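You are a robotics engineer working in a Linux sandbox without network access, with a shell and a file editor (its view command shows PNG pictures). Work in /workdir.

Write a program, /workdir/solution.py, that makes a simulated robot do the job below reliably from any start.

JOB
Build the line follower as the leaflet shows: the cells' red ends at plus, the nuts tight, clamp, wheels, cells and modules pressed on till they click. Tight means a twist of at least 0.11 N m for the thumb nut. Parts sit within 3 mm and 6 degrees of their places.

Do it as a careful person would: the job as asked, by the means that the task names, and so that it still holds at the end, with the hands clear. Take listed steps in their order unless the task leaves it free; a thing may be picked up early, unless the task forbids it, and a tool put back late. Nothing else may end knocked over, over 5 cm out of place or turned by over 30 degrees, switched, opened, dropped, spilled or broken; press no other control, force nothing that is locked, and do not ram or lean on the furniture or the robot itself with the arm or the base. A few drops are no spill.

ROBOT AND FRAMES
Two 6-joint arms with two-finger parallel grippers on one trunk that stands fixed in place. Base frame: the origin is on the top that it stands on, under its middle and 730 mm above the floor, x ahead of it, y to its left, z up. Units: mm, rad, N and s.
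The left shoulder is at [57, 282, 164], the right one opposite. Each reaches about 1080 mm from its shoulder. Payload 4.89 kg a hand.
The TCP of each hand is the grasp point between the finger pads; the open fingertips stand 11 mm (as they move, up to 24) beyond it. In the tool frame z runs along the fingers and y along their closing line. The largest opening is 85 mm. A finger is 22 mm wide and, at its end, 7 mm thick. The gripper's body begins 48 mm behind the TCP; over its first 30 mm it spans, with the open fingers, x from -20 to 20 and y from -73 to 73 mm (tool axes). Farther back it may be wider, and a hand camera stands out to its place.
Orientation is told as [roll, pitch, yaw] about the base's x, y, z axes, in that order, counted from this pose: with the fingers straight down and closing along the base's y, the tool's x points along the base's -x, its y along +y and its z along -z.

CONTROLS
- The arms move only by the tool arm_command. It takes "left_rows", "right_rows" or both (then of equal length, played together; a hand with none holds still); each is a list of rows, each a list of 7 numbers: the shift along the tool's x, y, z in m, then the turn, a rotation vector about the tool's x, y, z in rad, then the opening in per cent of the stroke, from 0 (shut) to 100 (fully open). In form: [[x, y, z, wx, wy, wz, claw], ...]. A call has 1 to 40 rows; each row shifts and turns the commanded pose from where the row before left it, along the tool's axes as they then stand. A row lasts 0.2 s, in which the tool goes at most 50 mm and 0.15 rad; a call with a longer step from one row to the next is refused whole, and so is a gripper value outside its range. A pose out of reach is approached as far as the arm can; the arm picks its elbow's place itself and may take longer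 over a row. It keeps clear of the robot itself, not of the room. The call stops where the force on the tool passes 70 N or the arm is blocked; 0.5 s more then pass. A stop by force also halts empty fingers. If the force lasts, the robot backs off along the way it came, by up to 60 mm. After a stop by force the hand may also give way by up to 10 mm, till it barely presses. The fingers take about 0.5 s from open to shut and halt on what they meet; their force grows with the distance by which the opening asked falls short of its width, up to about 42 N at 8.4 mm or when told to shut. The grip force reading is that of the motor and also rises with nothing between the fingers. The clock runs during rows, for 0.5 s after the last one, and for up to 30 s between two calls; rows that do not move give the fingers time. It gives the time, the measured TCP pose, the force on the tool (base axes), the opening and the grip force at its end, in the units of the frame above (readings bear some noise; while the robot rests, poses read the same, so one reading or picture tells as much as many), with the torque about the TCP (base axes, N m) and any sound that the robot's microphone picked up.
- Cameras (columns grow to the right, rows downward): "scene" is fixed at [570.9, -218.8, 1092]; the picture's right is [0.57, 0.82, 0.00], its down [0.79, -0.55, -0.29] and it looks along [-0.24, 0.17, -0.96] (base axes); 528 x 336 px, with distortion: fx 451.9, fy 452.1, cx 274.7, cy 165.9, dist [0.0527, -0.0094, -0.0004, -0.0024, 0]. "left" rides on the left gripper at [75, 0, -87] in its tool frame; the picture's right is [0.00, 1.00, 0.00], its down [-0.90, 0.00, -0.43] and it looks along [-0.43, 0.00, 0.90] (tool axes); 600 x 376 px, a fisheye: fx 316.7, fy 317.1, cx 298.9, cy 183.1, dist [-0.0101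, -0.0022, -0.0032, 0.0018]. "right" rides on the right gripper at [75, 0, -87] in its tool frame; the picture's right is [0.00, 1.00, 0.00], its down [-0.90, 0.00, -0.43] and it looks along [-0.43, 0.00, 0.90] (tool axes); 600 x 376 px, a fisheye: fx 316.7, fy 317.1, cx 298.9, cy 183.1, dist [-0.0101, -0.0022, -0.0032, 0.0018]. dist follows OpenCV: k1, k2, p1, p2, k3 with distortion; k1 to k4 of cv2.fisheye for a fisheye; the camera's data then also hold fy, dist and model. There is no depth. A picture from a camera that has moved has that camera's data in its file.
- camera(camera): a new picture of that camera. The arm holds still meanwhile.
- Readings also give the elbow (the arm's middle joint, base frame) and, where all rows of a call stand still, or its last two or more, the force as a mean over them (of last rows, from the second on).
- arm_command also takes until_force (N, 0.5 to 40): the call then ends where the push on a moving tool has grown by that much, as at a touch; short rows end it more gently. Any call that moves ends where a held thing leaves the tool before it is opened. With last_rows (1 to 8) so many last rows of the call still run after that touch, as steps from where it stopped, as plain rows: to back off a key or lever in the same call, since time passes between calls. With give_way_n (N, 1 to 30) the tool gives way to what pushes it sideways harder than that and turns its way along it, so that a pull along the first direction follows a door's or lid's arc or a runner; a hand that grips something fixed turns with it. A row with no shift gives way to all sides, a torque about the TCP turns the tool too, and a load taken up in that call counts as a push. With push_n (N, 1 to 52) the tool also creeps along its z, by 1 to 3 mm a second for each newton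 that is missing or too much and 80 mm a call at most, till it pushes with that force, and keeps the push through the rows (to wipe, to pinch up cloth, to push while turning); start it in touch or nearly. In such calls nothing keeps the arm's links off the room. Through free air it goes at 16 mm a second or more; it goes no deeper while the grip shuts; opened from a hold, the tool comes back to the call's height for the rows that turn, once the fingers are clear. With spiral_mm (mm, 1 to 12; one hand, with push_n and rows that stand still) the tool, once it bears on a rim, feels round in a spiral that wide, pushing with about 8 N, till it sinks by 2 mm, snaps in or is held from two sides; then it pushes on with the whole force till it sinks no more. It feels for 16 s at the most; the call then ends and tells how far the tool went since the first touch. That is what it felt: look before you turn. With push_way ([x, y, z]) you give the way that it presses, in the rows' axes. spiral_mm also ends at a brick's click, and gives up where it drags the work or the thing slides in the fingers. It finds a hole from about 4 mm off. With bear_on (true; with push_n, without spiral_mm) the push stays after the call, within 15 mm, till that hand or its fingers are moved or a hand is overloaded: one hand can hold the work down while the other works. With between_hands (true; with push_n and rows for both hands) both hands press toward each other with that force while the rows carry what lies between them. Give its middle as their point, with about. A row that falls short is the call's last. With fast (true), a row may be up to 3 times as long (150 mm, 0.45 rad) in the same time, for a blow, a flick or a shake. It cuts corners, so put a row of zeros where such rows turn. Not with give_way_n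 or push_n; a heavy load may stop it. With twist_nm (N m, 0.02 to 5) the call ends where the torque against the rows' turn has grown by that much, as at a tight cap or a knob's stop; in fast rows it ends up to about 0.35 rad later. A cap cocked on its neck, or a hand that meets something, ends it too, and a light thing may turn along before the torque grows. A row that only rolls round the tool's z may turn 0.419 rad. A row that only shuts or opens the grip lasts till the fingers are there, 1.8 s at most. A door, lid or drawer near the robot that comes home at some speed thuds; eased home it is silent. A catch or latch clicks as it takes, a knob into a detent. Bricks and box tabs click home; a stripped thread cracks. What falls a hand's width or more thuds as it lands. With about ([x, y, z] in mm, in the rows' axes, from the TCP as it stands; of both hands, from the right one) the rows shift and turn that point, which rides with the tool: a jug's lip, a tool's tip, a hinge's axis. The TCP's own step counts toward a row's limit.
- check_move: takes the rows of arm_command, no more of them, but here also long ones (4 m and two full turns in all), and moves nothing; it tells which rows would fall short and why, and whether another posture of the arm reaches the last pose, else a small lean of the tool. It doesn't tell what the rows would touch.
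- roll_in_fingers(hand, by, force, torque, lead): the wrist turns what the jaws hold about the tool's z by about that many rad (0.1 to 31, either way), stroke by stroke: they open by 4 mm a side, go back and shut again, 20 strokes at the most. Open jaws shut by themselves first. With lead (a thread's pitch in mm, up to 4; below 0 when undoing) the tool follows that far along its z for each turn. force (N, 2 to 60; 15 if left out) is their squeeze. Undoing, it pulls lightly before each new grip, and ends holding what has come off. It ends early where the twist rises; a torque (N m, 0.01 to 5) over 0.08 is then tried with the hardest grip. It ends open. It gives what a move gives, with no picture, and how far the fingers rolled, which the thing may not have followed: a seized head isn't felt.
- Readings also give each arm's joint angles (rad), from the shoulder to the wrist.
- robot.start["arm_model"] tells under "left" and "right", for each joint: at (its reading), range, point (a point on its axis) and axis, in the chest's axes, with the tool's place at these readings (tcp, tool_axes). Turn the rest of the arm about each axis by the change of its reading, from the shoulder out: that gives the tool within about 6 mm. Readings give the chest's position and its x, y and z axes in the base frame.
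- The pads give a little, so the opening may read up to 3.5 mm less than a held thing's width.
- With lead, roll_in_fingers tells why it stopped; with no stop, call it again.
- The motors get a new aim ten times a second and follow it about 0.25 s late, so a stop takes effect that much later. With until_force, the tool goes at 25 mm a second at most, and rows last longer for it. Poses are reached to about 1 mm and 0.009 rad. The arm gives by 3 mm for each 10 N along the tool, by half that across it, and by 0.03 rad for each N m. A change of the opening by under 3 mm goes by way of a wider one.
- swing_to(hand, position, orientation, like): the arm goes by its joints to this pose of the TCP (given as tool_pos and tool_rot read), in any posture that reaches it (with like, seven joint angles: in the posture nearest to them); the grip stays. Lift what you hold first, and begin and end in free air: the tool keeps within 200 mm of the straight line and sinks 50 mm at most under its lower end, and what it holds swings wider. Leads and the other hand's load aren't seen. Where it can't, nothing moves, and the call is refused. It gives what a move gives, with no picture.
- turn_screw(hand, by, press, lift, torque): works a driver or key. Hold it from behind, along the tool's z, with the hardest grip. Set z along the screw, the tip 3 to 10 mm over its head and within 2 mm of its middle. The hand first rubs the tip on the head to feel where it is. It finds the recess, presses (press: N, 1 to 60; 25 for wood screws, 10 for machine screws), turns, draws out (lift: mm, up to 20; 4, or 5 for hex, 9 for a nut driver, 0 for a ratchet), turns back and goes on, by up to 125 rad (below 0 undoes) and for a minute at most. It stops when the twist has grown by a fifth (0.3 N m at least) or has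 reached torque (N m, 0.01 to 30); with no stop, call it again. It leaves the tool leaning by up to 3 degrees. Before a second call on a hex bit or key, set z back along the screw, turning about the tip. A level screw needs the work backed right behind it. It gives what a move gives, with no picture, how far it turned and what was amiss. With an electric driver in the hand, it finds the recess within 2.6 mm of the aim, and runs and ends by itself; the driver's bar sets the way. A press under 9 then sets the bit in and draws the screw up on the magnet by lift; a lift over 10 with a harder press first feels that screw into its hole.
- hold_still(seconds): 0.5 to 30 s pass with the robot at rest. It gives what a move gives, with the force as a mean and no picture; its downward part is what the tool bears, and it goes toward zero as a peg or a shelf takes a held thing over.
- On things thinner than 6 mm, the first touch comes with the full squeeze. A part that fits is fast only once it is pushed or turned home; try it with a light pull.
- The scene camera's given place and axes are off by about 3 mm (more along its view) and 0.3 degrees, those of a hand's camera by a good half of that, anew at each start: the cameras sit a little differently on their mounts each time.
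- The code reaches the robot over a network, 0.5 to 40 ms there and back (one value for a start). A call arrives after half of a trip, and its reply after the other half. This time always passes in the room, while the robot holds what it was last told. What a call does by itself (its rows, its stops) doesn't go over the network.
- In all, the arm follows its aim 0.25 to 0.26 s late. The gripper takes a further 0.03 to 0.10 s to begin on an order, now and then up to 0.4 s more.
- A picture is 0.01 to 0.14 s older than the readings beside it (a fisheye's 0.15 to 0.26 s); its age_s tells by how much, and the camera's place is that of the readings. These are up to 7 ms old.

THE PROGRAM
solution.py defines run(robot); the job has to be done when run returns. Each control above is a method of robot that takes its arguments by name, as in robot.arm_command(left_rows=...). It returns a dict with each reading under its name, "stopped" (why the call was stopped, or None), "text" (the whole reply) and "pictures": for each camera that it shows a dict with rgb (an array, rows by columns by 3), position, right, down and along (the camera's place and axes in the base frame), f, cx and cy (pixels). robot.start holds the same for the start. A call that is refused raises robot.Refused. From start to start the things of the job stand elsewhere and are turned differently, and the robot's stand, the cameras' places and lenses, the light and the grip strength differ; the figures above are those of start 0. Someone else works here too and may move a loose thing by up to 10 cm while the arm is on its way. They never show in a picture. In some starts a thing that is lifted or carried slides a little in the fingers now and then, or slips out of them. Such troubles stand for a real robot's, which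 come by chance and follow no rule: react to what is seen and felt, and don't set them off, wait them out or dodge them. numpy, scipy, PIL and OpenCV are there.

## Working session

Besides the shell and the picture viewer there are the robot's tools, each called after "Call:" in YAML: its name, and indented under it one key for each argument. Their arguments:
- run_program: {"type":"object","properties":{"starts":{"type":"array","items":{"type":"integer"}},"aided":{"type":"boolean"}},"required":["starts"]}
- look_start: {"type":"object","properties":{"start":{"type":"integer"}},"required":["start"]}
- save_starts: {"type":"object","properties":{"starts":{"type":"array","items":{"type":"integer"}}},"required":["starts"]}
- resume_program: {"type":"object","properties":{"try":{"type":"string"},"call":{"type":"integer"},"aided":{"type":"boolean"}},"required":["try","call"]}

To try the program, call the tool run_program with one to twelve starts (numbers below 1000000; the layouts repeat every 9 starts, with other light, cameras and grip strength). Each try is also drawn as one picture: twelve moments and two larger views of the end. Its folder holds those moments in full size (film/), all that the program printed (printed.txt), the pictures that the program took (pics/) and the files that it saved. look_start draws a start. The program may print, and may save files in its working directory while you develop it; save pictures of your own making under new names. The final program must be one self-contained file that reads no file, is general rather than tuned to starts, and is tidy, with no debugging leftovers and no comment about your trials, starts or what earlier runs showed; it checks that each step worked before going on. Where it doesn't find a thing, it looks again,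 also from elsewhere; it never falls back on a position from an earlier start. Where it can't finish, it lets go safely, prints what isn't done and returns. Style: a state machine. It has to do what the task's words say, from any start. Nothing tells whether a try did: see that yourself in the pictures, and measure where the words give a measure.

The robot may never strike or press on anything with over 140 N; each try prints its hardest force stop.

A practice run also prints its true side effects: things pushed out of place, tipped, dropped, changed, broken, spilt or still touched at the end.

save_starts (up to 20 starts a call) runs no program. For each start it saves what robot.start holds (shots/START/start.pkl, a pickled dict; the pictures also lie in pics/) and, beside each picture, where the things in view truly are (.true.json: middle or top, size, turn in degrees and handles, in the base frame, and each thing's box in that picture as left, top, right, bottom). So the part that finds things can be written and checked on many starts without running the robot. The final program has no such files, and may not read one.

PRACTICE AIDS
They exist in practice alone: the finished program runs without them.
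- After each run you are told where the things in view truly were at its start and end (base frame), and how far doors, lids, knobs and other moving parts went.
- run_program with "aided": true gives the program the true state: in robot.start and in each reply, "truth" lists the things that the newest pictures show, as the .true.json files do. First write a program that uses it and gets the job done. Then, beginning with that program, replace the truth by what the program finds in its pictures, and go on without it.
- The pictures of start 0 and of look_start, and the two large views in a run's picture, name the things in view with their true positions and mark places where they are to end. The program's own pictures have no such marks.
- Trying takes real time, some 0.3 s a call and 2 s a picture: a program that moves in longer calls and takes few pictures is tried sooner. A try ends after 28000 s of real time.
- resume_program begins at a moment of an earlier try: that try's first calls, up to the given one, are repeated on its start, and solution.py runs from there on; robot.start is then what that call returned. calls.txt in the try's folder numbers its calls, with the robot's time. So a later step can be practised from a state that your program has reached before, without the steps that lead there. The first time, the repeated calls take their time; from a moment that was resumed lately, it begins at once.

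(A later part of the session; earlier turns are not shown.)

```bash
cd /workdir; cat src/f_search.py src/h_job.py
```

```text
# ------------------------------------------------------------------------------------------------
# Finding parts that lie about
# ------------------------------------------------------------------------------------------------


def lowest(kind, T):
    return apply(T, kind.shape.skin)[:, 2].min()


def grounded(kind, T, ground):
    return moved(T, Z * (ground - lowest(kind, T)))


@functools.lru_cache(maxsize=None)
def likenesses(kind, spins=16):
    """The turns of a part that leave it looking the same."""
    turns = [np.eye(4)] + [turn(axis, 180) for axis in kind.flips]
    if kind.round_axis is None:
        return turns
    return [T @ turn(kind.round_axis, 360 * k / spins) for T in turns for k in range(spins)]


def offset(kind, A, B):
    """The least step that takes a part from A to where it looks as at B."""
    return min((gap(A, B @ S) for S in likenesses(kind, 90)), key=lambda step: np.linalg.norm(step[3:]))


@functools.lru_cache(maxsize=None)
def rests(kind):
    """The ways a part can lie on a level surface at height 0, upright first."""
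    found = []
    for T in (np.eye(4), turn(Y, 180), turn(X, 90), turn(X, -90), turn(Y, 90), turn(Y, -90)):
        if not any(np.allclose((T @ S)[2], known[2] * [1, 1, 1, 0]) for S in likenesses(kind, 4) for known in found):
            found.append(grounded(kind, T, 0))
    return found


def levelled(kind, T):
    """The nearest pose in which a side of the part is level; its top stays in place."""
    T = max((T @ S for S in likenesses(kind, 90)), key=lambda T: np.abs(T[2, :3]).max())
    k = np.abs(T[2, :3]).argmax()
    up = T[:3, k] * np.sign(T[2, k])
    return nudged(T, np.r_[(up - Z) * kind.shape.high[k], unit(np.cross(up, Z)) * np.radians(angle_between(up, Z))])


def headings(kind, rest, step):
    """The turns about the vertical that tell apart."""
    if kind.round_axis is not None and abs(rest[2, :3] @ kind.round_axis) > 0.9:
        return [0]
    twin = any(np.allclose(turn(Z, 180) @ rest, rest @ S) for S in likenesses(kind, 4))
    return np.arange(0, 180 if twin else 360, step)


def refine_at_rest(thing, sight, others, ground, searches):
    """Fits a part that lies on the ground. Upright parts stand flat; others, and wheels in their chocks, may lean."""
    flat = (abs(thing.pose[2, 2]) > 0.97 or thing.kind is CELL) and thing.kind is not WHEEL
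    sway = 0.02 if flat else 1.5
    for search in searches:
        thing.pose = grounded(thing.kind, thing.pose, ground)
        refine([thing], [sight], others, (8, 8, 0.02, sway, sway, 20), searches=(search,))


class Search:
    """Looks in one picture for parts on the tray that the known things do not explain."""

    def __init__(self, sight, known, ground):
        self.sight, self.known, self.ground = sight, list(known), ground
        grid, kernel = sight.grid(2), np.ones((3, 3), np.uint8)
        depth, paint, owner = (a.reshape(grid.shape[:2]) for a in trace(sight.eye, sight.rays(grid).reshape(-1, 3), known))
        self.depth = cv2.resize(np.minimum(depth, 1e4), sight.clear.shape[::-1], interpolation=cv2.INTER_NEAREST)
        possible = np.stack([cv2.dilate((paint == k).astype(np.uint8), kernel) for k in range(UNKNOWN + 1)], -1)
        rgb, odds, clear = sight.rgb[::2, ::2], sight.odds[::2, ::2], sight.clear[::2, ::2]
        backdrop = colour_odds(rgb[clear & (owner < 0)])[colour_bins(rgb)] * cv2.dilate((owner < 0).astype(np.uint8), kernel)
        expected = np.where(possible, odds, -9).max(2).astype(np.float32)
        expected = np.where(backdrop > 0, np.maximum(expected, backdrop), expected)
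        on_tray = cv2.erode(((owner == 0) & (paint == TRAY_BLUE)).astype(np.uint8), kernel, iterations=2) > 0
        foreign = cv2.morphologyEx((clear & on_tray & (expected < 1.5)).astype(np.uint8), cv2.MORPH_CLOSE, kernel)
        self.foreign = cv2.morphologyEx(foreign, cv2.MORPH_OPEN, kernel)
        self.inside = cv2.erode(clear.astype(np.uint8), kernel, borderValue=0) > 0
        self.gain = np.clip(sight.odds - cv2.resize(expected, sight.clear.shape[::-1])[..., None], -3, 3)
        self.gain *= (sight.clear & sight.shows(sight.grid(1), 0))[..., None]

    def spots(self):
        """The pixels of each patch of foreign colour that shows whole, the largest first."""
        count, labels = cv2.connectedComponents(self.foreign)
        spots = [np.argwhere(labels == k)[:, ::-1] * 2.0 for k in range(1, count) if self.inside[labels == k].all()]
        return sorted((spot for spot in spots if 4 * len(spot) > 50 * self.scale(spot) ** 2), key=len, reverse=True)

    def scale(self, spot):
        """The pixels that a millimetre takes up at this spot."""
        return self.sight.focal[0] / np.linalg.norm(self.sight.on_level(spot.mean(0), self.ground + 10) - self.sight.eye)

    def plausible(self, kind, spot):
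        """Whether the spot's size and colours suit this kind; of a shiny part only an end may stand out."""
        odds, shape = self.sight.at(self.sight.odds, spot), kind.shape
        matching = odds[:, np.setdiff1d(shape.paint, UNKNOWN)].max(1) > np.minimum(odds.max(1) - 1.5, 1.5)
        narrow, long = np.sort(np.array(cv2.minAreaRect(spot.astype(np.float32))[1]) + 2) / self.scale(spot)
        thin, wide, length = np.sort(shape.high - shape.low)
        return (matching.mean() > 0.55 and 0.55 * (thin if MIRROR in shape.paint else length) < long < 2.6 * shape.reach + 4
                and 0.55 * thin < narrow < 1.3 * np.hypot(thin, wide) + 8)

    def slide(self, kind, T, span):
        """The best place within span pixels for a part that is turned like T: its gain and its pose."""
        sight, steps = self.sight, np.unique(np.rint(np.linspace(-span, span, 15)).astype(int))
        points, paint, area = sight.face(Thing(kind, T), 220)
        x, y = (np.clip(a[:, None] + steps, 0, n - 1) for a, n in zip(np.rint(sight.project(points)).astype(int).T, sight.size))
        gain = self.gain[y[:, None], x[:, :, None], paint[:, None, None]].sum(0) * area
        by = steps[list(np.unravel_index(gain.argmax(), gain.shape))]
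        return gain.max(), pose(sight.on_level(sight.project(T[:3, 3]) + by, T[2, 3]), T[:3, :3])

    def match(self, kind, rest, spot):
        """The best poses near the spot for a part that lies this way, with their gains."""
        centre = self.sight.on_level(spot.mean(0), self.ground + rest[2, 3])
        reach = kind.shape.reach * self.scale(spot)
        span = 0.3 * reach + max(reach - np.linalg.norm(np.ptp(spot, axis=0)) / 2, 0)
        coarse = [self.slide(kind, pose(centre) @ turn(Z, heading) @ pose(R=rest[:3, :3]), span)
                  for heading in headings(kind, rest, 15)]
        coarse.sort(key=lambda pair: -pair[0])
        other_way = [pair for pair in coarse if np.abs(pair[1] - coarse[0][1])[:3, :3].max() > 0.7]
        return [max((self.slide(kind, nudged(T, np.r_[0, 0, 0, Z * a]), span / 6) for a in (-0.09, 0, 0.09)),
                    key=lambda pair: pair[0]) for _, T in coarse[:1] + other_way[:1]]

    def identify(self, spot, kinds, fallen):
        """The part that explains the spot best, or None."""
        guesses = []
        for kind in (kind for kind in kinds if self.plausible(kind, spot)):
            for side, rest in enumerate(rests(kind)[:6 if fallen else kind.sides]):
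                likely = 1 if side < kind.sides else 0.85
                guesses += [(gain * likely, likely, Thing(kind, T)) for gain, T in self.match(kind, rest, spot)]
        guesses.sort(key=lambda guess: -guess[0])
        best, most = None, 0
        for gain, likely, thing in guesses[:6]:
            if gain > max(0, 0.7 * guesses[0][0]):
                refine_at_rest(thing, self.sight, self.known, self.ground, (5, 3, 1.5))
                rating = rate(thing, self.sight, self.known)
                merit = likely * rating.gain * (0.5 + rating.edges)
                if rating.good and rating.seen > 0.8 and merit > most and self.covered(spot, thing) > 0.5:
                    best, most = thing, merit
        return best

    def covered(self, spot, thing):
        return np.mean(trace(self.sight.eye, self.sight.rays(spot), [thing])[2] == 0)

    def parts(self, kinds, fallen):
        found = []
        for spot in self.spots():
            if sum(self.covered(spot, thing) for thing in found) < 0.4:
                thing = self.identify(spot, kinds, fallen)
                if thing:
                    found.append(thing), self.known.append(thing)
        return found


@functools.lru_cache(maxsize=None)
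def aspects(kind):
    """Directions all round a part; for each, points that show from there, their paints and the area of one."""
    shape, steps, k = kind.shape, np.linspace(-1, 1, 61), np.arange(200)
    height = (k + 0.5) / 100 - 1
    directions = np.c_[np.sqrt(1 - height ** 2)[:, None] * np.c_[np.cos(2.4 * k), np.sin(2.4 * k)], height]
    found = []
    for direction in directions:
        eye, across = shape.middle + 250 * direction, np.linalg.svd(direction[None])[2][1:]
        rays = unit(shape.middle + shape.reach * combinations(steps, steps) @ across - eye)
        depth, paint = shape.cast(eye, rays)
        hits = np.flatnonzero(np.isfinite(depth))
        chosen = hits[np.linspace(0, len(hits) - 1, 97).astype(int)]
        found.append((eye + rays[chosen] * depth[chosen, None], paint[chosen], len(hits) * (shape.reach / 30) ** 2 / 97))
    return directions, *map(np.array, zip(*found))


class Hunt:
    """Looks in several pictures for one part that may lie any way, on or beside other things."""

    def __init__(self, kind, sights, known, ground):
        self.kind, self.sights, self.known, self.random = kind, sights, known, np.random.default_rng(0)
        self.searches = [Search(sight, known, ground) for sight in sights]

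    @staticmethod
    def lookup(search, image, points, *paints):
        """The image's values where these points show, and zero for hidden ones."""
        sight, pixels = search.sight, search.sight.project(points)
        shown = sight.shows(pixels) & (np.linalg.norm(points - sight.eye, axis=-1) < sight.at(search.depth, pixels) + 1)
        return sight.at(image, pixels, *paints) * shown

    def seeds(self, area, length, width):
        """The points round this pose at which the pictures best agree on the part's paints."""
        shape, paints = self.kind.shape, np.setdiff1d(self.kind.shape.paint, UNKNOWN)
        points = combinations(np.arange(-length, length, 4), np.arange(-width, width, 4), np.arange(4, 110, 4) - area[2, 3])
        points, seeds = apply(area, points), []
        votes = sum(self.lookup(search, gaussian_filter(search.gain[..., paints].max(2), shape.reach / 5), points)
                    for search in self.searches)
        for _ in range(3):
            seeds.append(points[votes.argmax()])
            votes[np.linalg.norm(points - seeds[-1], axis=1) < shape.reach + 8] = -np.inf
        return seeds

    def gains(self, places, turns):
        directions, points, paints, areas = aspects(self.kind)
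        total = 0
        for search in self.searches:
            k = (np.einsum("ni,nij->nj", search.sight.eye - places, turns) @ directions.T).argmax(1)
            shown = points[k] @ turns.transpose(0, 2, 1) + places[:, None]
            total += areas[k] * self.lookup(search, search.gain, shown, paints[k]).sum(1)
        return total

    def climb(self, places, turns, keep):
        """Improves the best of these poses by ever smaller random steps; the best comes first."""
        best = np.argsort(-self.gains(places, turns))[:keep]
        places, turns, rows = places[best], turns[best], np.arange(keep)
        for size in 0.3 * 0.82 ** np.arange(14):
            steps = self.random.normal(0, size, (keep, 24, 6)) * (np.arange(24) > 0)[:, None]
            places = (places[:, None] + steps[..., :3] * (4 + self.kind.shape.reach / 3)).reshape(-1, 3)
            turns = Rotation.from_rotvec(steps[..., 3:].reshape(-1, 3)).as_matrix() @ np.repeat(turns, 24, 0)
            gains = self.gains(places, turns)
            best = 24 * rows + gains.reshape(keep, 24).argmax(1)
            best = best[np.argsort(-gains[best])]
            places, turns = places[best], turns[best]
        return places, turns

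    def guesses(self, seed):
        """Likely poses at the seed: the best of many random ones, and that one turned onto its other sides."""
        shape, turns = self.kind.shape, Rotation.random(4000, self.random).as_matrix()
        inside = 0.7 * self.random.uniform(shape.low, shape.high, (4000, 3))
        places, turns = self.climb(seed - np.einsum("nij,nj->ni", turns, inside), turns, 30)
        return zip(*self.climb(np.tile(places[0], (24, 1)), turns[0] @ Rotation.create_group("O").as_matrix(), 24))

    def judged(self, guess, sway, likely):
        """The part fitted to the edges near this guess, and its merit, which is zero for a poor fit.

        A pose counts for less where it sinks into other things, and a little more where it is upright."""
        thing = Thing(self.kind, guess, stray=True)
        refine([thing], self.sights, self.known, (6, 6, 6, sway, sway, 15), searches=(5, 3, 2, 1.5))
        ratings = [rate(thing, sight, self.known) for sight in self.sights]
        edges = sum(rating.edges * rating.seen for rating in ratings) / (sum(rating.seen for rating in ratings) + 0.1)
        skin = apply(thing.pose, self.kind.shape.skin)
        sunk = any(other.kind.shape.touches(apply(inverse(other.pose), skin), np.full(len(skin), -1.5)) for other in self.known)
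        likely *= (0.8 if sunk else 1) * (1.05 if thing.pose[2, 2] > 0.9 else 1)
        note("  hunt", thing, likely * sum(rating.gain for rating in ratings), "%.2f" % edges)
        return thing, (edges > 0.5) * edges * likely * max(sum(rating.gain for rating in ratings), 0)

    def find(self, place, hint):
        """The part near this place or at the hinted pose, or None. The hint and level poses are the likelier ones."""
        seeds = self.seeds(pose(place), 130, 130) + [hint[:3, 3] + 5 * Z]
        note("seeds", *seeds)
        poses = np.array([pose(*guess) for seed in seeds for guess in self.guesses(seed)])
        gains, distinct = self.gains(poses[:, :3, 3], poses[:, :3, :3]), []
        for T in poses[np.argsort(-gains)][:np.sum(gains > gains.max() / 2)]:
            if all(np.linalg.norm(offset(self.kind, T, other) * [1, 1, 1, 10, 10, 10]) > 5 for other in distinct):
                distinct.append(T)
        resting = [thing.pose for search in self.searches for thing in search.parts([self.kind], True)]
        level = [levelled(self.kind, T) for T in resting[:2] + distinct[:4]]
        guesses = [(hint, 0.05, 1.4)] + [(T, 0.05, 1.2) for T in level] + [(T, 15, 1) for T in [hint] + resting + distinct[:8]]
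        thing, merit = max((self.judged(*guess) for guess in guesses), key=lambda pair: pair[1])
        return thing if merit else None


def red_plates(view):
    """Where a red plate of the chassis' size shows on blue, as poses that may be half a turn off."""
< truncated lines 261-412 >
...sured")
        self.calibrated, self.setbacks, self.last_seen = True, 0, bench.chassis.place
        return self.survey

    def survey(self):
        """Looks along the tray until all parts are found; after a setback, for fallen ones too."""
        bench = self.bench
        along = bench.tray.pose[:3, 0] * np.sign(bench.tray.pose[:3, 0] @ (bench.tray.place - self.arm.chain.point[0]))
        wish = upright(np.arctan2(along[1], along[0]) + 0.5 * (self.setbacks % 3 - 1) * (self.setbacks > 0))
        sights = []
        for distance in np.linspace(370, -270, 7) - 25 * (self.setbacks % 3):
            sights.append(self.look_at(bench.tray.place + along * distance + Z * FLOOR, 220, wish))
            self.take_stock(sights[-1], self.setbacks > 0)
            if not bench.missing():
                break
        bench.nests = bench.nests or [Thing(thing.kind, thing.pose) for thing in bench.loose]
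        missing = bench.missing()
        if missing and (self.setbacks < 2 or self.next_seat().kind in missing):
            leads = Hunt(missing[0], sights, bench.things(), bench.ground).seeds(bench.tray.pose, 470, 200)
            self.last_seen = (leads[0], leads[0], bench.chassis.place, *leads[1:])[self.setbacks % 5]
            raise Trouble(f"not every {missing[0].name} was found")
        self.excused = missing
        return self.choose

    def search(self):
        """Looks from four sides for a part that got lost, or that may lie any way."""
        bench, place = self.bench, self.last_seen
        bearing = place - self.arm.chain.point[0]
        sights = self.look_round(place * [1, 1, 0] + 50 * Z, np.arctan2(bearing[1], bearing[0]) + 0.2 * (self.setbacks % 4 - 1),
                                 ((0, 22, 230), (-100, -8, 230), (0, -12, 230), (100, -8, 230)))
        hunt = Hunt(bench.missing()[0], sights, bench.things(), bench.ground)
        thing = hunt.find(place, bench.chassis.pose @ self.next_seat().pose)
        note("found", thing)
        if thing:
            self.last_seen = thing.place
            bench.loose.append(thing)
        return self.choose

    def next_seat(self):
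        return next((seat for seat in SEATS if seat not in self.bench.fitted), None)

    def choose(self):
        """Plans the leaflet's next step; a part that has fallen is taken before its fellows."""
        bench, seat = self.bench, self.next_seat()
        if seat is None:
            return self.finish
        self.plans += 1
        if self.setbacks > MOST_SETBACKS or self.plans > MOST_PLANS:
            return self.give_up
        if bench.missing() and (bench.missing() != self.excused or seat.kind in self.excused):
            return self.survey
        things = [thing for thing in bench.loose if thing.kind is seat.kind]
        surplus = len(things) > bench.wanted(seat.kind)
        astray = [thing for thing in things if thing.stray or bench.astray(thing) and not surplus][-1:]
        self.planner = Planner(self.arm, bench, self.mounting, self.setbacks, astray)
        self.plan = self.planner.to_seat(astray or things, seat) or self.planner.aside(astray or things, seat)
        if not self.plan:
            raise Trouble(f"there is no way to take the {seat.name}")
        self.plan.thing.pose, self.misses = self.plan.origin, 0
        self.goal = inverse(self.bench.chassis.pose) @ self.plan.goal
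        return self.approach

    def approach(self):
        """Looks at the part from just above it, and from the side if glare hides it."""
        bench, plan, thing = self.bench, self.plan, self.plan.thing
        hover, count, self.last_seen = backed(thing.pose @ plan.hold, HOVER), len(bench.loose), thing.place
        for aside in (0, 45, -45):
            self.travel(self.planner.above(hover @ shift(y=aside)), STROKE)
            sight = self.look()
            self.take_stock(sight, self.setbacks > 0)
            if thing not in bench.loose or np.linalg.norm(thing.place - plan.origin[:3, 3]) > 6:
                return self.choose
            rating = rate(thing, sight, bench.things(thing))
            note("hover", thing, rating)
            if rating.good or thing.stray:
                return self.grasp if len(bench.loose) == count else self.choose
        bench.loose.remove(thing)
        raise Trouble(f"the {thing.kind.name} could not be made out")

    def grasp(self):
        arm, plan, thing = self.arm, self.plan, self.plan.thing
        pick = thing.pose @ plan.hold
        arm.move(backed(pick, HOVER), backed(pick, 30), opening=plan.opening, rest=2)
        if not any(arm.move(pick, step=5, until_force=6) for _ in range(2)) and np.linalg.norm(gap(arm.pose, pick)[:3]) > 3:
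            raise Trouble(f"the fingers met something at the {thing.kind.name}")
        arm.settle(pick, 0.8, 2)
        arm.move(opening=0, rest=2)
        note("shut", arm.width, gap(pick, arm.pose))
        if not -3.5 < arm.width - plan.grip.width < 2.5:
            arm.move(opening=plan.opening)
            raise Trouble(f"the {thing.kind.name} is not between the fingers")
        nominal = inverse(plan.hold)
        self.held = Thing(thing.kind, nudged(nominal, gap(nominal, inverse(arm.pose) @ thing.pose) * [1, 0, 1, 0, 1, 0]))
        self.imprint = Imprint(self.look(), self.held, plan.grip.point)
        self.bench.loose.remove(thing)
        if plan.fallen_in:
            return self.insert
        arm.move(moved(arm.aim, 14 * Z), step=10)
        self.check_grip()
        return self.carry

    def way_in(self):
        """The tool's pose with the part at its goal, the way there, and how far ahead of it the part engages."""
        chassis, seat = self.bench.chassis.pose, self.plan.seat
        way, engage = (chassis[:3, :3] @ seat.way, seat.engage) if seat else (-Z, 2)
        return chassis @ self.goal @ inverse(self.held.pose), way, engage

    def carry(self):
        """Brings the part just short of its place, and measures it and the chassis in one picture."""
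        arm, held, plan = self.arm, self.held, self.plan
        home, way, engage = self.way_in()
        short = moved(home, -way * (engage + 8 - SAG * way[2]))
        if np.linalg.norm(np.cross(gap(arm.aim, short)[:3], way)) > 8:
            self.travel(short)
        else:
            arm.move(short, step=10, rest=3)
        sight = self.look()
        self.check_grip()
        expected, held.pose = held.pose, self.imprint.compare(sight, may_tilt=held.kind not in (PILLAR, NUT))
        note("in hand", gap(expected, held.pose))
        self.measure_chassis(sight, [Thing(held.kind, arm.pose @ held.pose)])
        if np.linalg.norm(gap(expected, held.pose) * [1, 1, 1, 30, 30, 30]) > 2:
            part = Thing(held.kind, self.bench.chassis.pose @ self.goal)
            if not self.planner.placing(part, plan.grip, inverse(held.pose), way)[0]:
                if plan.seat:
                    raise Trouble(f"the {held.kind.name} has slid too far in the fingers")
                askew = pose(part.place, (home @ held.pose)[:3, :3])
                self.goal = inverse(self.bench.chassis.pose) @ grounded(held.kind, askew, lowest(held.kind, part.pose))
        return self.insert

    def insert(self):
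        """Feels the part into its place and presses it home."""
        arm, plan, seat = self.arm, self.plan, self.plan.seat
        home, way, engage = self.way_in()
        push, probes = (seat.push, seat.probes) if seat else (0, ())
        clicks, insist = arm.clicks, self.misses > 0 and not probes
        if probes:
            home = moved(home, probes[self.misses])

        def left():
            return gap(arm.pose, home)[:3] @ way

        def is_home(slack=2):
            return arm.clicks > clicks or left() < slack and not push

        def press(force, **options):
            for _ in range(4):
                before = left()
                rows = 3 + int(max(before - 3, 0) / 2)
                arm.move(rest=rows, push_n=force, push_way=(arm.pose[:3, :3].T @ way).tolist(), **options)
                note("  press", force, *options, left(), gap(home, arm.pose), arm.force, arm.clicks - clicks)
                bears = not push and left() < 1 and -arm.force @ way > 2
                if arm.clicks > clicks or options or bears or before - left() < 1 or left() < -5:
                    break

        if not plan.fallen_in:
            ready = moved(home, -way * (engage + 3.5))
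            arm.move(ready, rest=2)
            arm.settle(ready)
        arm.move(moved(arm.aim, way * (left() + 0.5)), step=2, until_force=5)
        note("  touch", left(), gap(home, arm.pose), arm.force, arm.clicks - clicks)
        self.check_grip()
        press(10 if push else 5)
        if seat and not is_home(seat.slack) and left() > engage - 2.5 and insist:
            press(max(push, 8), spiral_mm=3)
        if seat and not is_home() and (left() < engage - 4 or insist):
            press(push or 12)
        self.check_grip()
        if is_home(seat.slack if seat else 20) or plan.fallen_in and left() < 1:
            return self.tighten if seat and seat.kind is NUT else self.release
        arm.move(moved(arm.aim, -way * max(engage + 6 - left(), 3)), step=5, rest=2)
        self.misses, plan.fallen_in = self.misses + 1, False
        if self.misses == (len(probes) or MOST_MISSES):
            raise Trouble(f"the {self.held.kind.name} does not go into its place")
        return self.carry

    def centre_on_nut(self, height):
        """Sets the open hand upright over the stud."""
        arm, stud = self.arm, (self.bench.chassis.pose @ self.goal)[:3, 3]
        centred = pose(np.r_[stud[:2], height], upright(yaw_and_lean(arm.pose[:3, :3])[0]))
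        arm.settle(centred, 0.6)

    def tighten(self):
        """Spins the nut most of the way down in long strokes, then rolls it in the fingers till it stands the twist."""
        arm, grip, rolled = self.arm, NUT.grips[0], 0
        seated = (self.bench.chassis.pose @ self.goal)[2, 3]
        height = np.clip((arm.pose @ self.held.pose)[2, 3], seated, seated + NUT_TRAVEL)
        height += grip.point[2] - grip.depth - grip.spare + fingertip(grip.width)
        self.held, self.last_seen = None, arm.pose[:3, 3]
        for _ in range(6):
            arm.move(opening=grip.width + 8)
            self.centre_on_nut(height)
            arm.roll(-NUT_STROKE / 2 - arm.joints[5])
            self.centre_on_nut(height)
            arm.move(opening=grip.width - 3)
            if arm.width < grip.width - 2:
                raise Trouble("the nut is not on its stud")
            height -= NUT_LEAD * NUT_STROKE / (2 * np.pi)
            if not arm.roll(NUT_STROKE, twist_nm=NUT_TWIST / 2):
                note("  stroke", arm.width, arm.force, arm.reading("torque") * 100, arm.reply["stopped"])
                break
        arm.move(opening=grip.width + 8)
        arm.roll(-arm.joints[5])
        while rolled < 50 and "hold nothing" not in (arm.reply["stopped"] or ""):
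            self.centre_on_nut(height)
            reply = arm.call("roll_in_fingers", hand="right", by=31, force=15, torque=NUT_TWIST, lead=NUT_LEAD)
            arm.aim, arm.opening, rolled = arm.pose, arm.width, rolled + max(reply["fingers rolled"], 3)
            note("  rolled", rolled, reply["stopped"])
            height = arm.pose[2, 3]
            if "torque asked for" in (reply["stopped"] or ""):
                return self.release
        raise Trouble("the nut did not come tight")

    def release(self):
        arm, self.held, self.last_seen = self.arm, None, self.arm.pose[:3, 3]
        arm.move(opening=max(self.plan.release, arm.opening))
        arm.move(backed(arm.aim, 30), step=15, rest=2)
        return self.inspect

    def inspect(self):
        """Looks whether the part stays where it was put."""
        bench, plan, seat = self.bench, self.plan, self.plan.seat
        thing = Thing(plan.thing.kind, bench.chassis.pose @ self.goal)
        bench.loose.append(thing)
        self.travel(self.planner.above(backed(self.arm.aim, 30)), STROKE)
        if not seat:
            bench.loose.remove(thing)
            return self.search
        sight = self.look()
        self.measure_chassis(sight, [])
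        bench.loose.remove(thing)
        thing.pose = bench.chassis.pose @ seat.pose
        refine([thing], [sight], bench.things(), (3, 3, 0.3, 1, 1, 5))
        rating, off = rate(thing, sight, bench.things()), gap(bench.chassis.pose @ seat.pose, thing.pose)
        note("inspect", off, rating)
        doubtful = rating.absent or rating.edges < 0.42 and not seat.push
        if not plan.fallen_in and (doubtful or np.linalg.norm(off[:3]) > 3 or np.linalg.norm(off[3:]) > 0.1):
            raise Trouble(f"the {seat.name} is not in its place")
        bench.fitted[seat], self.setbacks, self.plans = Thing(seat.kind, bench.chassis.pose @ seat.pose), 0, 0
        return self.choose

    def put_back(self):
        """Sets the part down where it came from or, failing that, on a vacant place."""
        bench, plan = self.bench, self.plan
        at_origin = plan.seat and not plan.thing.stray
        goal = plan.origin if at_origin else bench.vacant(self.held.kind, plan.origin[:3, :3], self.planner.random)
        plan.seat, plan.release, plan.fallen_in, self.misses = None, plan.opening, False, 0
        self.goal = inverse(bench.chassis.pose) @ goal
        return self.carry

    def recover(self):
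        """Gets the hand free and clear, so that the step can be planned anew."""
        arm, bench = self.arm, self.bench
        if not self.calibrated:
            return self.find_kit
        if self.held:
            return self.put_back
        if arm.width < STROKE - 5:
            arm.move(opening=max(arm.width, 10) + 4)
            arm.move(backed(arm.aim, 30), moved(backed(arm.aim, 30), 30 * Z), step=15, rest=2)
        self.planner = Planner(arm, bench, self.mounting, self.setbacks)
        sight = self.look_at(self.last_seen, 220)
        bench.loose = [thing for thing in bench.loose if not thing.stray]
        if not bench.missing():
            self.take_stock(sight, True)
        return self.search if bench.missing() else self.choose

    def give_up(self):
        """Sets down what the hand holds, draws back, and tells what is not done."""
        arm = self.arm
        with contextlib.suppress(self.robot.Refused):
            if self.held:
                arm.move(moved(arm.aim, -Z * (arm.aim[2, 3] - 20)), step=5, until_force=4)
            arm.move(opening=min(arm.width + 8, STROKE))
            arm.move(moved(arm.aim, Z * max(200 - arm.aim[2, 3], 0)), step=20)
        print("Not done:", ", ".join(seat.name for seat in SEATS if not self.bench or seat not in self.bench.fitted))
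        return None

    def finish(self):
        """Draws the hand clear."""
        self.arm.move(moved(self.arm.aim, 100 * Z))
        print("The line follower is built.")
        return None


def run(robot):
    Build(robot).run()
```

```bash
cd /workdir; cat src/d_kit.py src/g_plan.py
```

```text
# ------------------------------------------------------------------------------------------------
# The kit. The chassis' frame lies in the middle of its plate's top, y to the rear, x to the side
# of the plus contacts. Each part's frame lies in its middle.
# ------------------------------------------------------------------------------------------------

# Each paint: its colour beside the tray's blue, its darkest shade, and its glare.
PAINTS = [((85, 150, 195), 0.3, 12), ((19, 26, 33), 0.4, 115), ((162, 186, 194), 0.5, 50), ((127, 153, 173), 0.35, 120),
          ((175, 168, 5), 0.12, 130), ((25, 112, 60), 0.55, 150), ((48, 167, 86), 0.3, 60), ((29, 70, 150), 0.42, 140),
          ((154, 35, 32), 0.42, 100), ((22, 156, 163), 0.42, 125), ((109, 133, 153), 0.27, 45), ((118, 122, 80), 0.35, 40),
          ((52, 92, 124), 0.5, 170)]
TRAY_BLUE, BLACK, WHITE, STEEL, YELLOW, GREEN, LIME, BLUE, RED, TEAL, GREY, BRASS, MIRROR, UNKNOWN = range(14)
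BOTH = (-1, 1)
PLATE_HEIGHT, FLOOR = 28.6, -19.6
STUDS = [(-34, 82.3), (34, 82.3), (-34, -65.7), (34, -65.7)]
CRADLES = (-13.8, -44.8)


@dataclass
class Grip:
    """Where the pads may hold a part, how far beyond that point the fingertips must reach, and how much more helps."""
    point: tuple
    axis: np.ndarray
    width: float
    depth: float
    spare: float = 0.0
    cost: float = 0.0


@dataclass(eq=False)
class Kind:
    """A kind of part. It looks the same when turned about round_axis or by a half turn about a flip axis.

    It is packed on one of its first few sides. A shiny part has another look when it lies."""
    name: str
    shape: Shape
    grips: tuple = ()
    round_axis: np.ndarray = None
    flips: tuple = ()
    sides: int = 1
    lying: Shape = None


@dataclass(eq=False)
class Thing:
    """A stray has fallen, and may lie askew or on top of something."""
    kind: Kind
    pose: np.ndarray
    stray: bool = False

    @property
    def place(self):
        return self.pose[:3, 3]

    @property
    def look(self):
        return self.kind.lying if self.kind.lying and abs(self.pose[2, 2]) < 0.7 else self.kind.shape


@dataclass(eq=False)
class Seat:
    """A part's place on the chassis and the way into it.

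    The part engages so many mm ahead of its place. It is home at the click of a push, or else within its slack.
    A part that misses is tried at its probes in turn; without probes, it is felt in along a spiral."""
    name: str
    kind: Kind
    pose: np.ndarray
    engage: float
    push: float = 0.0
    way: tuple = (0, 0, -1)
    slack: float = 2.0
    probes: tuple = ()


TRAY = Kind("tray", Shape(
    [box((3.5, -1, FLOOR - 4.5), (750, 316, 9), TRAY_BLUE)]
    + [box((k * x, y, FLOOR / 2 - 0.75), (w, d, -FLOOR - 1.5), GREY)
       for k in BOTH for x, y, w, d in ((49.6, -17.2, 5.7, 58.6), (30, 96.6, 19.6, 5.7), (37.8, -96.3, 13, 5.7))]))

CHASSIS = Kind("chassis", Shape(
    [box((0, 0, -2), (91, 184.1, 4), RED), box((0, -84.45, 3.65), (25.8, 4.6, 7.3), BLACK)]
    + [rod(2, (x, y, 23), 4.8, 46, UNKNOWN) for x, y in STUDS]
    + [solid for k in BOTH for solid in (
        rod(2, (k * 10, 38.3, 10.7), 10.5, 21.4, RED), rod(2, (k * 10, 38.3, 26), 5.6, 8.6, RED),
        *[box((k * 31.5 + j * 11.3, 38.8, 2.8), (3.3, 67.6, 5.6), RED) for j in BOTH],
        *[box((k * 31.5, 38.8 + j * 32.2, 2.8), (19.3, 3.3, 5.6), RED) for j in BOTH])]
    + [solid for y in CRADLES for solid in (
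        box((0, y, 0.75), (67, 7.5, 1.5), BLACK),
        box((-35.4, y, 8.4), (4.3, 15.8, 16.8), BLACK), box((35.4, y, 8.4), (4.3, 15.8, 16.8), WHITE),
        *[box((k * 24, y + j * 11.1, 6), (5.7, 2.8, 12), BLACK) for k in BOTH for j in BOTH])]))

MOTOR = Kind("motor", Shape(
    bevelled((0, 11.5, 0), (18.7, 37, 22), 1.5, YELLOW)
    + bevelled((0, -28.6, 0), (18.7, 3.2, 22), 1.2, BLACK)
    + [rod(1, (0, -17, 0), 18.2, 20, STEEL), rod(0, (-12.1, 19, 0), 8, 5.4, YELLOW), rod(0, (-19.2, 19, 0), 5.4, 9, WHITE)]),
    (Grip((0, -19, 0), X, 18.8, 0, 3), Grip((0, 0, 0), Y, 61, 0, 3, 25), Grip((0, 0, 0), Z, 22, 0, 3, 10)), sides=2)

CLAMP = Kind("clamp", Shape(
    [box((0, 0, 0), (80, 18, 10), LIME)] + [rod(2, (k * 10, 0, 0), 6.1, 10.1, UNKNOWN) for k in BOTH]),
    (Grip((0, 0, 0), Y, 18, -1, 3), Grip((0, 0, 0), Z, 10, 0, 3, 10), Grip((0, 0, 0), X, 80, -3, 0, 30)), flips=(Z,))

WHEEL = Kind("wheel", Shape(
    [rod(0, (0, 0, 0), 54.4, 17.5, BLACK, 43), rod(0, (0, 0, 0), 55.8, 6, BLACK, 44), rod(0, (2, 0, 0), 45, 13, YELLOW),
     rod(0, (8.75, 0, 0), 43.1, 0.4, STEEL), rod(0, (8.75, 0, 0), 6, 0.6, BLACK)]),
    (Grip((-3, 0, 0), Y, 55.6, 3.5, 1), Grip((0, 0, 0), Y, 55.6, 3.5, 0, 5)), round_axis=X)

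SENSOR = Kind("line sensor", Shape(
    [box((0, 0, 5.7), (56, 24, 1.6), GREEN), box((0, 5, -0.8), (56, 14, 11.4), BLACK),
     box((0, -7, -0.8), (56, 10, 11.4), GREEN)]
    + [rod(2, (x, -7.5, 6.5), 3.6, 0.2, WHITE) for x in (-22, -11, 0, 11, 22)]),
    (Grip((0, 0, 0), Y, 24, 0, 3), Grip((0, 0, 0), X, 56, 0, 3, 20), Grip((0, 0, 0), Z, 13, 0, 3, 10)))

CELL = Kind("cell", Shape(
    [rod(0, (-4.7, 0, 0), 17.9, 53, TEAL), rod(0, (26.5, 0, 0), 17.9, 9.4, RED), rod(0, (0, 0, 0), 8.4, 65, STEEL)]),
    (Grip((0, 0, 0), Y, 18.4, 2.5, 1),), round_axis=X)

TUBES = [Shape([rod(2, (0, 0, 0), 13.6, 35.8, side), rod(2, (0, 0, 0), 13.4, 36, ends), rod(2, (0, 0, 0), 5.2, 36.2, BLACK)])
         for side, ends in ((MIRROR, STEEL), (STEEL, MIRROR))]
PILLAR = Kind("pillar", TUBES[0], (Grip((0, 0, 9), Y, 13.6, 2, 3), Grip((0, 0, 0), Z, 36, 0, 3, 20)),
              round_axis=Z, flips=(X,), lying=TUBES[1])

DECK = Kind("top deck", Shape(
    [box((0, 0, -5.5), (52, 148, 4), WHITE), box((0, 0, 2), (13.7, 35.8, 11), BLACK),
     box((0, 60, -0.25), (13.5, 7.5, 6.5), BLACK), box((0, -69, -0.25), (21.5, 5.8, 6.5), BLACK)]
    + [box((0, k * 74, -5.5), (90, 20, 4), WHITE) for k in BOTH]
    + [rod(2, (k * 34, j * 74, -5.5), 5.9, 4.1, UNKNOWN) for k in BOTH for j in BOTH]),
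    (Grip((0, 0, 2), Y, 36, -1, 3), Grip((0, 0, 2), X, 13.7, -1, 3, 2), Grip((0, 0, -5.5), X, 52, -0.5, 0, 30)))

NUT = Kind("thumb nut", Shape(
    [rod(2, (0, 0, 1.5), 22.3, 9.5, BLACK), rod(2, (0, 0, 0), 16, 13.6, BLACK), rod(2, (0, 0, -6.8), 8.4, 0.4, BRASS, 4.2)]),
    (Grip((0, 0, 1.5), Y, 22.4, -1, 2),), round_axis=Z)

SONAR = Kind("sonar", Shape(
    [box((0, 0, -10.4), (39.7, 15.4, 10.2), BLACK), box((0, 4, 6), (43.2, 2.7, 22.6), BLUE)]
    + [rod(1, (k * 12.5, -1.5, 6.7), *size) for k in BOTH for size in ((15.8, 11, STEEL), (12, 11.2, BLACK))]),
    (Grip((0, -1, 3), Y, 13.5, 2, 3), Grip((0, 0, -3), X, 43.6, 0, 3, 30), Grip((0, 2, 0.9), Z, 32.8, 0, 3, 40)))

DRIVER = Kind("motor driver", Shape(
    [box((0, 0, -5.3), (27.6, 19.7, 9.4), BLACK), box((0, 0, 0.2), (27.6, 19.7, 1.6), RED),
     box((0, 0, 5.25), (15.9, 12.5, 8.5), BLACK)]),
    (Grip((0, 0, -4.5), Y, 19.8, -1, 3), Grip((0, 0, -4.5), X, 27.6, -1, 3, 10), Grip((0, 0, -0.25), Z, 19.5, 0, 3, 20)),
    flips=(Z,))

CONTROLLER = Kind("controller", Shape(
    [box((0, 0, -4.3), (39.8, 57.6, 13.4), BLACK), box((0, 0, 3.2), (39.8, 57.6, 1.6), BLUE),
     box((0, 23.5, 7.5), (10.8, 9, 7), STEEL), box((0, -6.6, 4.7), (12.2, 12.2, 1.4), BLACK)]
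    + [box((k * 17, -4.2, 6.15), (2.8, 39.5, 4.3), BLACK) for k in BOTH]),
    (Grip((0, 0, -3.5), X, 40.2, 0, 3), Grip((0, 0, -3.5), Y, 58, 0, 3, 20), Grip((0, -4, -1.35), Z, 19.3, -4, 6, 20)))

UP_AND_DOWN = tuple(Z * step for step in (0, 0.8, -0.8, 1.6))
ALL_ROUND = (0 * X, 0 * X, *(spin(Z * np.radians(heading)) @ X * 1.5 for heading in (0, 120, 240, 60, 180, 300)))

# The leaflet's steps, in their order.
SEATS = [
    Seat("first motor", MOTOR, shift(-31.5, 38.8, 10.6), 5.6),
    Seat("second motor", MOTOR, shift(31.5, 38.8, 10.6) @ turn(Y, 180), 5.6),
    Seat("clamp", CLAMP, shift(0, 38.3, 27), 8.5, 20),
    Seat("first wheel", WHEEL, shift(-55.3, 57.8, 10.8), 9.5, 12, (1, 0, 0), probes=UP_AND_DOWN),
    Seat("second wheel", WHEEL, shift(55.3, 57.8, 10.7) @ turn(Z, 180), 9.5, 12, (-1, 0, 0), probes=UP_AND_DOWN),
    Seat("line sensor", SENSOR, shift(0, -89.7, 6.5), 7.3, 20),
    *[Seat(f"cell {i + 1}", CELL, shift(0, y, 10.6), 15, 20) for i, y in enumerate(CRADLES)],
    *[Seat(f"pillar {i + 1}", PILLAR, shift(x, y, 18), 46, slack=25) for i, (x, y) in enumerate(STUDS)],
    Seat("top deck", DECK, shift(0, 8.3, 43.5), 10),
    *[Seat(f"thumb nut {i + 1}", NUT, shift(*STUDS[k], 47), 7, slack=5.3, probes=ALL_ROUND)
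      for i, k in enumerate((0, 3, 1, 2))],
    Seat("sonar", SONAR, shift(0, -60.7, 55.5), 6.5, 20),
    Seat("motor driver", DRIVER, shift(0, 68.3, 50), 6.5, 20),
    Seat("controller", CONTROLLER, shift(0, 8.3, 51), 11, 20),
]
KINDS = list(dict.fromkeys(seat.kind for seat in SEATS))


# ------------------------------------------------------------------------------------------------
# The hand, in the tool's frame
# ------------------------------------------------------------------------------------------------

def fingertip(width):
    """How far the fingertips stand beyond the TCP at this opening."""
    return np.sqrt(57.5 ** 2 - (width / 2 - 5.7) ** 2) - 33.3


def bar(a, b, thick, wide, spacing):
    """Points on the skin of a bar from a to b in the y-z plane."""
    a, b = np.r_[0, a], np.r_[0, b]
    axes = [X * wide / 2, unit(np.cross(X, b - a)) * thick / 2, (b - a) / 2]
    steps = [np.linspace(-1, 1, int(2 * np.linalg.norm(v) / spacing) + 2) for v in axes]
    grid = np.stack(np.meshgrid(*steps), -1).reshape(-1, 3)
    return (a + b) / 2 + grid[np.abs(grid).max(1) == 1] @ np.array(axes)


@functools.lru_cache(maxsize=None)
def hand_pieces(width):
    """The hand's pieces as points, each with the room that it needs; the fingers' pieces come first."""
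    h, t = width / 2, fingertip(width)
    crank = (55 + 7 * width / STROKE, -64 - 23 * width / STROKE)
    finger = [((h + 3.5, t), (h + 3.5, t - 37.5), 7, 22, 3.5, 1.2), ((h + 10, t - 8), (h + 10, t - 44), 6, 16, 4, 0.3),
              ((h + 7.5, t - 39), (13, -77), 13, 39, 6, 3), ((h + 4, t - 43), (h + 31, t - 52), 14, 24, 6, 3),
              ((h + 25.5, t - 46), crank, 14, 24, 6, 3)]
    pieces = [(bar(*piece[:5]) * [1, k, 1], piece[5]) for piece in finger for k in BOTH]
    return pieces + [(bar((0, -50), (0, -78), 90, 40, 10), 4), (bar((0, -78), (0, -105), 135, 76, 14), 7),
                     (bar((0, -105), (0, -290), 90, 90, 25), 12), (bar((0, -75), (0, -120), 55, 55, 14) + 70 * X, 7)]


@functools.lru_cache(maxsize=None)
def hand_points(width):
    pieces = hand_pieces(width)
    return np.concatenate([p for p, _ in pieces]), np.concatenate([np.full(len(p), room) for p, room in pieces])


# ------------------------------------------------------------------------------------------------
# Planning: poses of the hand that are in reach and keep clear of things
# ------------------------------------------------------------------------------------------------

HOVER, SAG = 55.0, 7.0


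class Bench:
    """What is known to stand on the table. Nests are where the parts lay at first."""

    def __init__(self, place):
        self.tray, self.chassis = Thing(TRAY, place), Thing(CHASSIS, place)
        self.fitted, self.loose, self.nests = {}, [], []

    @property
    def assembly(self):
        return [self.chassis, *self.fitted.values()]

    @property
    def ground(self):
        return self.tray.place[2] + FLOOR

    def wanted(self, kind):
        return sum(seat.kind is kind and seat not in self.fitted for seat in SEATS)

    def astray(self, thing):
        return all(np.linalg.norm(nest.place - thing.place) > 10 for nest in self.nests)

    def missing(self):
        return [kind for kind in KINDS if sum(thing.kind is kind for thing in self.loose) < self.wanted(kind)]

    def vacant(self, kind, R, random):
        """A pose on the tray for a part that is turned like this: near the chassis, with room, and off the chocks."""
        chocks = [nest for nest in self.nests if nest.kind in (WHEEL, CELL)]
        low, high = self.bounds(self.assembly + self.loose + chocks)[:, :, :2]
        own = self.bounds([Thing(kind, pose(self.tray.place, R))])[:, :, :2]
        spots = combinations(range(-330, 331, 10), range(-140, 121, 10))
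        near, far = spots + own[0].min(0), spots + own[1].max(0)
        room = np.linalg.norm(np.maximum(np.maximum(low - far[:, None], near[:, None] - high), 0), axis=2).min(1)
        edge = (TRAY.shape.half[0, :2] - np.maximum(-near, far)).min(1)
        merit = np.minimum(np.minimum(room, 40), 2 * edge) - 0.03 * np.linalg.norm(spots, axis=1) + random.uniform(0, 4, len(spots))
        return grounded(kind, pose(apply(self.tray.pose, [*spots[merit.argmax()], 0]), R), self.ground)

    def things(self, *but):
        return [thing for thing in (self.tray, *self.assembly, *self.loose) if thing not in but]

    def under_leaflet(self, points):
        """How much higher the points would have to be to keep clear of the leaflet behind the tray."""
        local = apply(inverse(self.tray.pose), points)
        return ((local[:, 1] - 175) / 0.45 - local[:, 2] + 1e3 * np.minimum(local[:, 1] - 160, 0)).max()

    def bounds(self, things):
        """The lower and upper corners of boxes round all solids, in the tray's frame."""
        corners = []
        for thing in things:
            T, shape = inverse(self.tray.pose) @ thing.pose, thing.kind.shape
            centre, half = apply(T, shape.centre), shape.half @ np.abs(T[:3, :3]).T
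            corners.append(np.stack([centre - half, centre + half]))
        return np.concatenate(corners, 1)


def lean(T):
    return np.degrees(np.arccos(np.clip(-T[..., 2, 2], -1, 1)))


def backed(tool, distance):
    return tool @ shift(z=-distance)


@functools.lru_cache(maxsize=None)
def holds(kind):
    """The ways to hold a part: the grip, the tool's pose in the part's frame, and a cost.

    To tip a part over, the hand comes at a slant and may hold it near a corner of the pads."""
    found, tipping = [], combinations(combinations((0, 90, 180, 270), (35, 45, 55)).sum(1), [0], (-7, -3.5, 3.5, 7))
    for grip, side in itertools.product(kind.grips, BOTH if kind.round_axis is None else [1]):
        plain = combinations(range(0, 360, 10), {0, grip.spare / 2, grip.spare}, [0])
        for pitch, extra, aside in [*plain, *tipping]:
            y = side * grip.axis
            z = spin(y * np.radians(pitch)) @ np.roll(grip.axis, 1)
            place = grip.point + z * (grip.depth + extra - fingertip(grip.width)) + aside * np.cross(y, z)
            found.append((grip, pose(place, np.c_[np.cross(y, z), y, z]), grip.cost - extra + abs(aside)))
    return found


@dataclass
class Plan:
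    """How to take a part, and where it is to go: to a seat, into which it may have fallen, or else onto the tray."""
    thing: Thing
    origin: np.ndarray
    grip: Grip
    hold: np.ndarray
    opening: float
    goal: np.ndarray
    release: float
    seat: Seat = None
    fallen_in: bool = False


class Planner:
    """Taken things are still on the bench, but will be in the hand when it comes to placing."""

    def __init__(self, arm, bench, camera, setbacks, taken=()):
        self.arm, self.bench, self.camera, self.taken, self.placings = arm, bench, camera, taken, {}
        self.random, self.variety = np.random.default_rng(setbacks), 4 * setbacks

    def strain(self, T):
        """A cost for leaning the tool, for bringing the wrist close to the shoulder and for winding it up.

        After setbacks some chance is added, so that other ways get tried."""
        wrist = T[..., :3, 3] - 242 * T[..., :3, 2] - self.arm.chain.point[0]
        radius = np.hypot(wrist[..., 0], wrist[..., 1])
        winding = wrap(np.arctan2(-T[..., 1, 0], -T[..., 0, 0]) - np.arctan2(wrist[..., 1], wrist[..., 0]))
        cost = lean(T) ** 2 / 60 + 0.15 * np.maximum(300 - radius, 0) + 0.4 * winding ** 2
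        cost += self.random.uniform(0, self.variety, cost.shape)
        return np.where((radius > 255) & (lean(T) < 57), cost, np.inf)

    def free(self, tool, width, things):
        points, room = hand_points(round(width, 1))
        points = apply(tool, points)
        near = sorted(things, key=lambda thing: np.linalg.norm(thing.place - tool[:3, 3]))
        return self.bench.under_leaflet(points) < 0 < (points[:, 2] - room).min() and not any(
            thing.kind.shape.touches(apply(inverse(thing.pose), points), room)
            for thing in near if np.linalg.norm(thing.place - tool[:3, 3]) < thing.kind.shape.reach + 160)

    def viewpoint(self, target, distance, wish):
        """The pose, turned as nearly as wished, that has the target in the middle of the picture."""
        leans = [np.zeros(3)] + [spin(Z * k * np.pi / 4) @ X * a for k in range(8) for a in (0.2, 0.4, 0.6)]
        yaw, wished_lean = yaw_and_lean(wish)
        sight = self.camera[:3, 3] + distance * self.camera[:3, 2]
        turns = [wish] + [upright(yaw + k * np.pi / 6, lean) for k in range(12) for lean in leans + [wished_lean]]
        poses = np.array([pose(target - R @ sight, R) for R in turns])
        cost = 0.3 * self.strain(poses) + 30 * np.linalg.norm(poses[:, :3, :3] - wish, axis=(1, 2))
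        for i in np.argsort(cost)[:np.isfinite(cost).sum()]:
            T = poses[i]
            if self.rise(T, STROKE, None) <= 0 and self.arm.posture(T) is not None and self.arm.can_go(T):
                return T
        raise Trouble("no place to look from")

    def rise(self, tool, width, load):
        """How much higher the hand and its load would have to be to pass over everything."""
        bench, pieces = self.bench, hand_pieces(round(width))
        points = apply(tool, hand_points(round(width))[0])
        local, starts = apply(inverse(bench.tray.pose), points), np.cumsum([0] + [len(p) for p, _ in pieces[:-1]])
        own = np.stack([np.minimum.reduceat(local, starts), np.maximum.reduceat(local, starts)])
        if load:
            own = np.concatenate([own, bench.bounds([Thing(load.kind, moved(tool @ load.pose, -SAG * Z))])], 1)
        low, high = bench.bounds(bench.things())
        over = ((own[0, :, None, :2] < high[:, :2] + 14) & (own[1, :, None, :2] > low[:, :2] - 14)).all(2)
        rises = (high[:, 2] - own[0, :, None, 2])[over]
        return max(rises.max(initial=FLOOR - own[0, :, 2].min()) + 11, bench.under_leaflet(points))

    def above(self, tool):
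        """The pose, raised as far as the open hand needs to keep clear."""
        return moved(tool, Z * max(self.rise(tool, STROKE, None), 0))

    def route(self, goal, width, load=None):
        """Poses from where the hand is to the goal that pass low over everything."""
        arm, way = self.arm, [self.arm.aim]
        for corner in arm.sweep(arm.aim, arm.joints, goal):
            way += arm.line(way[-1], corner, 25)
        heights = np.array([T[2, 3] + max(self.rise(T, width, load), 0) for T in way])
        heights = np.max([heights, np.r_[heights[1:], 0], np.r_[0, heights[:-1]]], 0)
        heights = np.minimum(np.maximum.accumulate(heights), np.maximum.accumulate(heights[::-1])[::-1])
        return [moved(T, Z * (height - T[2, 3])) for T, height in zip(way, heights)] + [goal]

    def opening(self, tool, grip, thing, others, margins):
        """The first of the openings at which the hand can come to this part and leave it, or None."""
        if not self.free(tool, grip.width, others):
            return None
        for margin in margins:
            width = min(grip.width + margin, STROKE)
            if all(self.free(backed(tool, d), width, others + [thing]) for d in (0, 12, 30)):
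                return width
        return None

    def plan(self, things, goals, way=-Z):
        """The easiest way to bring one of these parts to one of the goals, or None."""
        kind, options = things[0].kind, []
        sources = [(thing, thing.pose @ turned) for thing in things for turned in likenesses(kind)]
        origins, goals = (np.array(a) for a in ([T for _, T in sources], [T @ S for T in goals for S in likenesses(kind)]))
        for grip, hold, cost in holds(kind):
            pick_cost, place_cost = self.strain(origins @ hold), self.strain(goals @ hold)
            options.append((cost + pick_cost.min() + place_cost.min(), grip, hold, pick_cost, place_cost))
        best, least = None, np.inf
        for bound, grip, hold, pick_cost, place_cost in sorted(options, key=lambda option: option[0]):
            if bound > least - 2:
                break
            place = self.cheapest(place_cost, lambda i: self.placing(Thing(kind, goals[i]), grip, hold, way))
            pick = place and self.cheapest(pick_cost, lambda i: self.picking(sources[i][0], grip, origins[i] @ hold))
            if pick:
                cost = bound - pick_cost.min() - place_cost.min() + pick[0] + place[0]
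                if cost < least:
                    thing, origin = sources[pick[1]]
                    least, best = cost, Plan(thing, origin, grip, hold, pick[2], goals[place[1]], place[2])
        return best

    def to_seat(self, things, seat):
        """A move straight to the seat, or None. A nut finds its stud only from a hand that is nearly upright."""
        goal, way = self.bench.chassis.pose @ seat.pose, self.bench.chassis.pose[:3, :3] @ seat.way
        plan = self.plan(things, [goal], way)
        if plan and seat.kind is NUT and lean(plan.goal @ plan.hold) > 32:
            return None
        if plan:
            step = offset(seat.kind, plan.origin, goal)
            left, askew = step[:3] @ way, np.linalg.norm(step[3:])
            plan.seat, plan.fallen_in = seat, left < seat.engage and np.linalg.norm(step[:3] - left * way) < 2.5 and askew < 0.12
            plan.goal = moved(plan.origin, left * way) if plan.fallen_in else plan.goal
        return plan

    def aside(self, things, seat):
        """A move to a place and side on the tray from which the part gets to its seat in the fewest moves."""
        kind = seat.kind
        stations = [Thing(kind, self.bench.vacant(kind, (turn(Z, heading) @ rest)[:3, :3], self.random))
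                    for rest in rests(kind) for heading in np.arange(0, 360, 90) + self.random.uniform(0, 90)]
        nearer = [station for station in stations if self.to_seat([station], seat)]
        while nearer:
            goals, stations = [station.pose for station in nearer], [station for station in stations if station not in nearer]
            plan = self.plan(things, goals)
            if plan:
                return plan
            nearer = [station for station in stations if self.plan([station], goals)]
        return None

    @staticmethod
    def cheapest(costs, check):
        """The cost, index and opening of the cheapest choice that passes the check; narrow openings cost more."""
        for i in np.argsort(costs)[:min(np.isfinite(costs).sum(), 24)]:
            opening, penalty = check(i)
            if opening:
                return costs[i] + penalty, i, opening
        return None

    def picking(self, thing, grip, tool):
        opening = self.opening(tool, grip, thing, self.bench.things(thing), (18, 11, 6, 4))
        if opening and self.arm.can_work(backed(tool, HOVER), tool, moved(tool, 40 * Z)):
            return opening, 0.5 * (min(grip.width + 18, STROKE) - opening)
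        return None, 0

    def placing(self, thing, grip, hold, way):
        tool, key = thing.pose @ hold, thing.pose.tobytes() + hold.tobytes()
        if key not in self.placings:
            opening = self.opening(tool, grip, thing, self.bench.things(*self.taken), (5, 3.6))
            self.placings[key] = opening and self.arm.can_work(moved(tool, 60 * Z - 15 * way), tool, backed(tool, HOVER)) and opening
        return self.placings[key], 0
```

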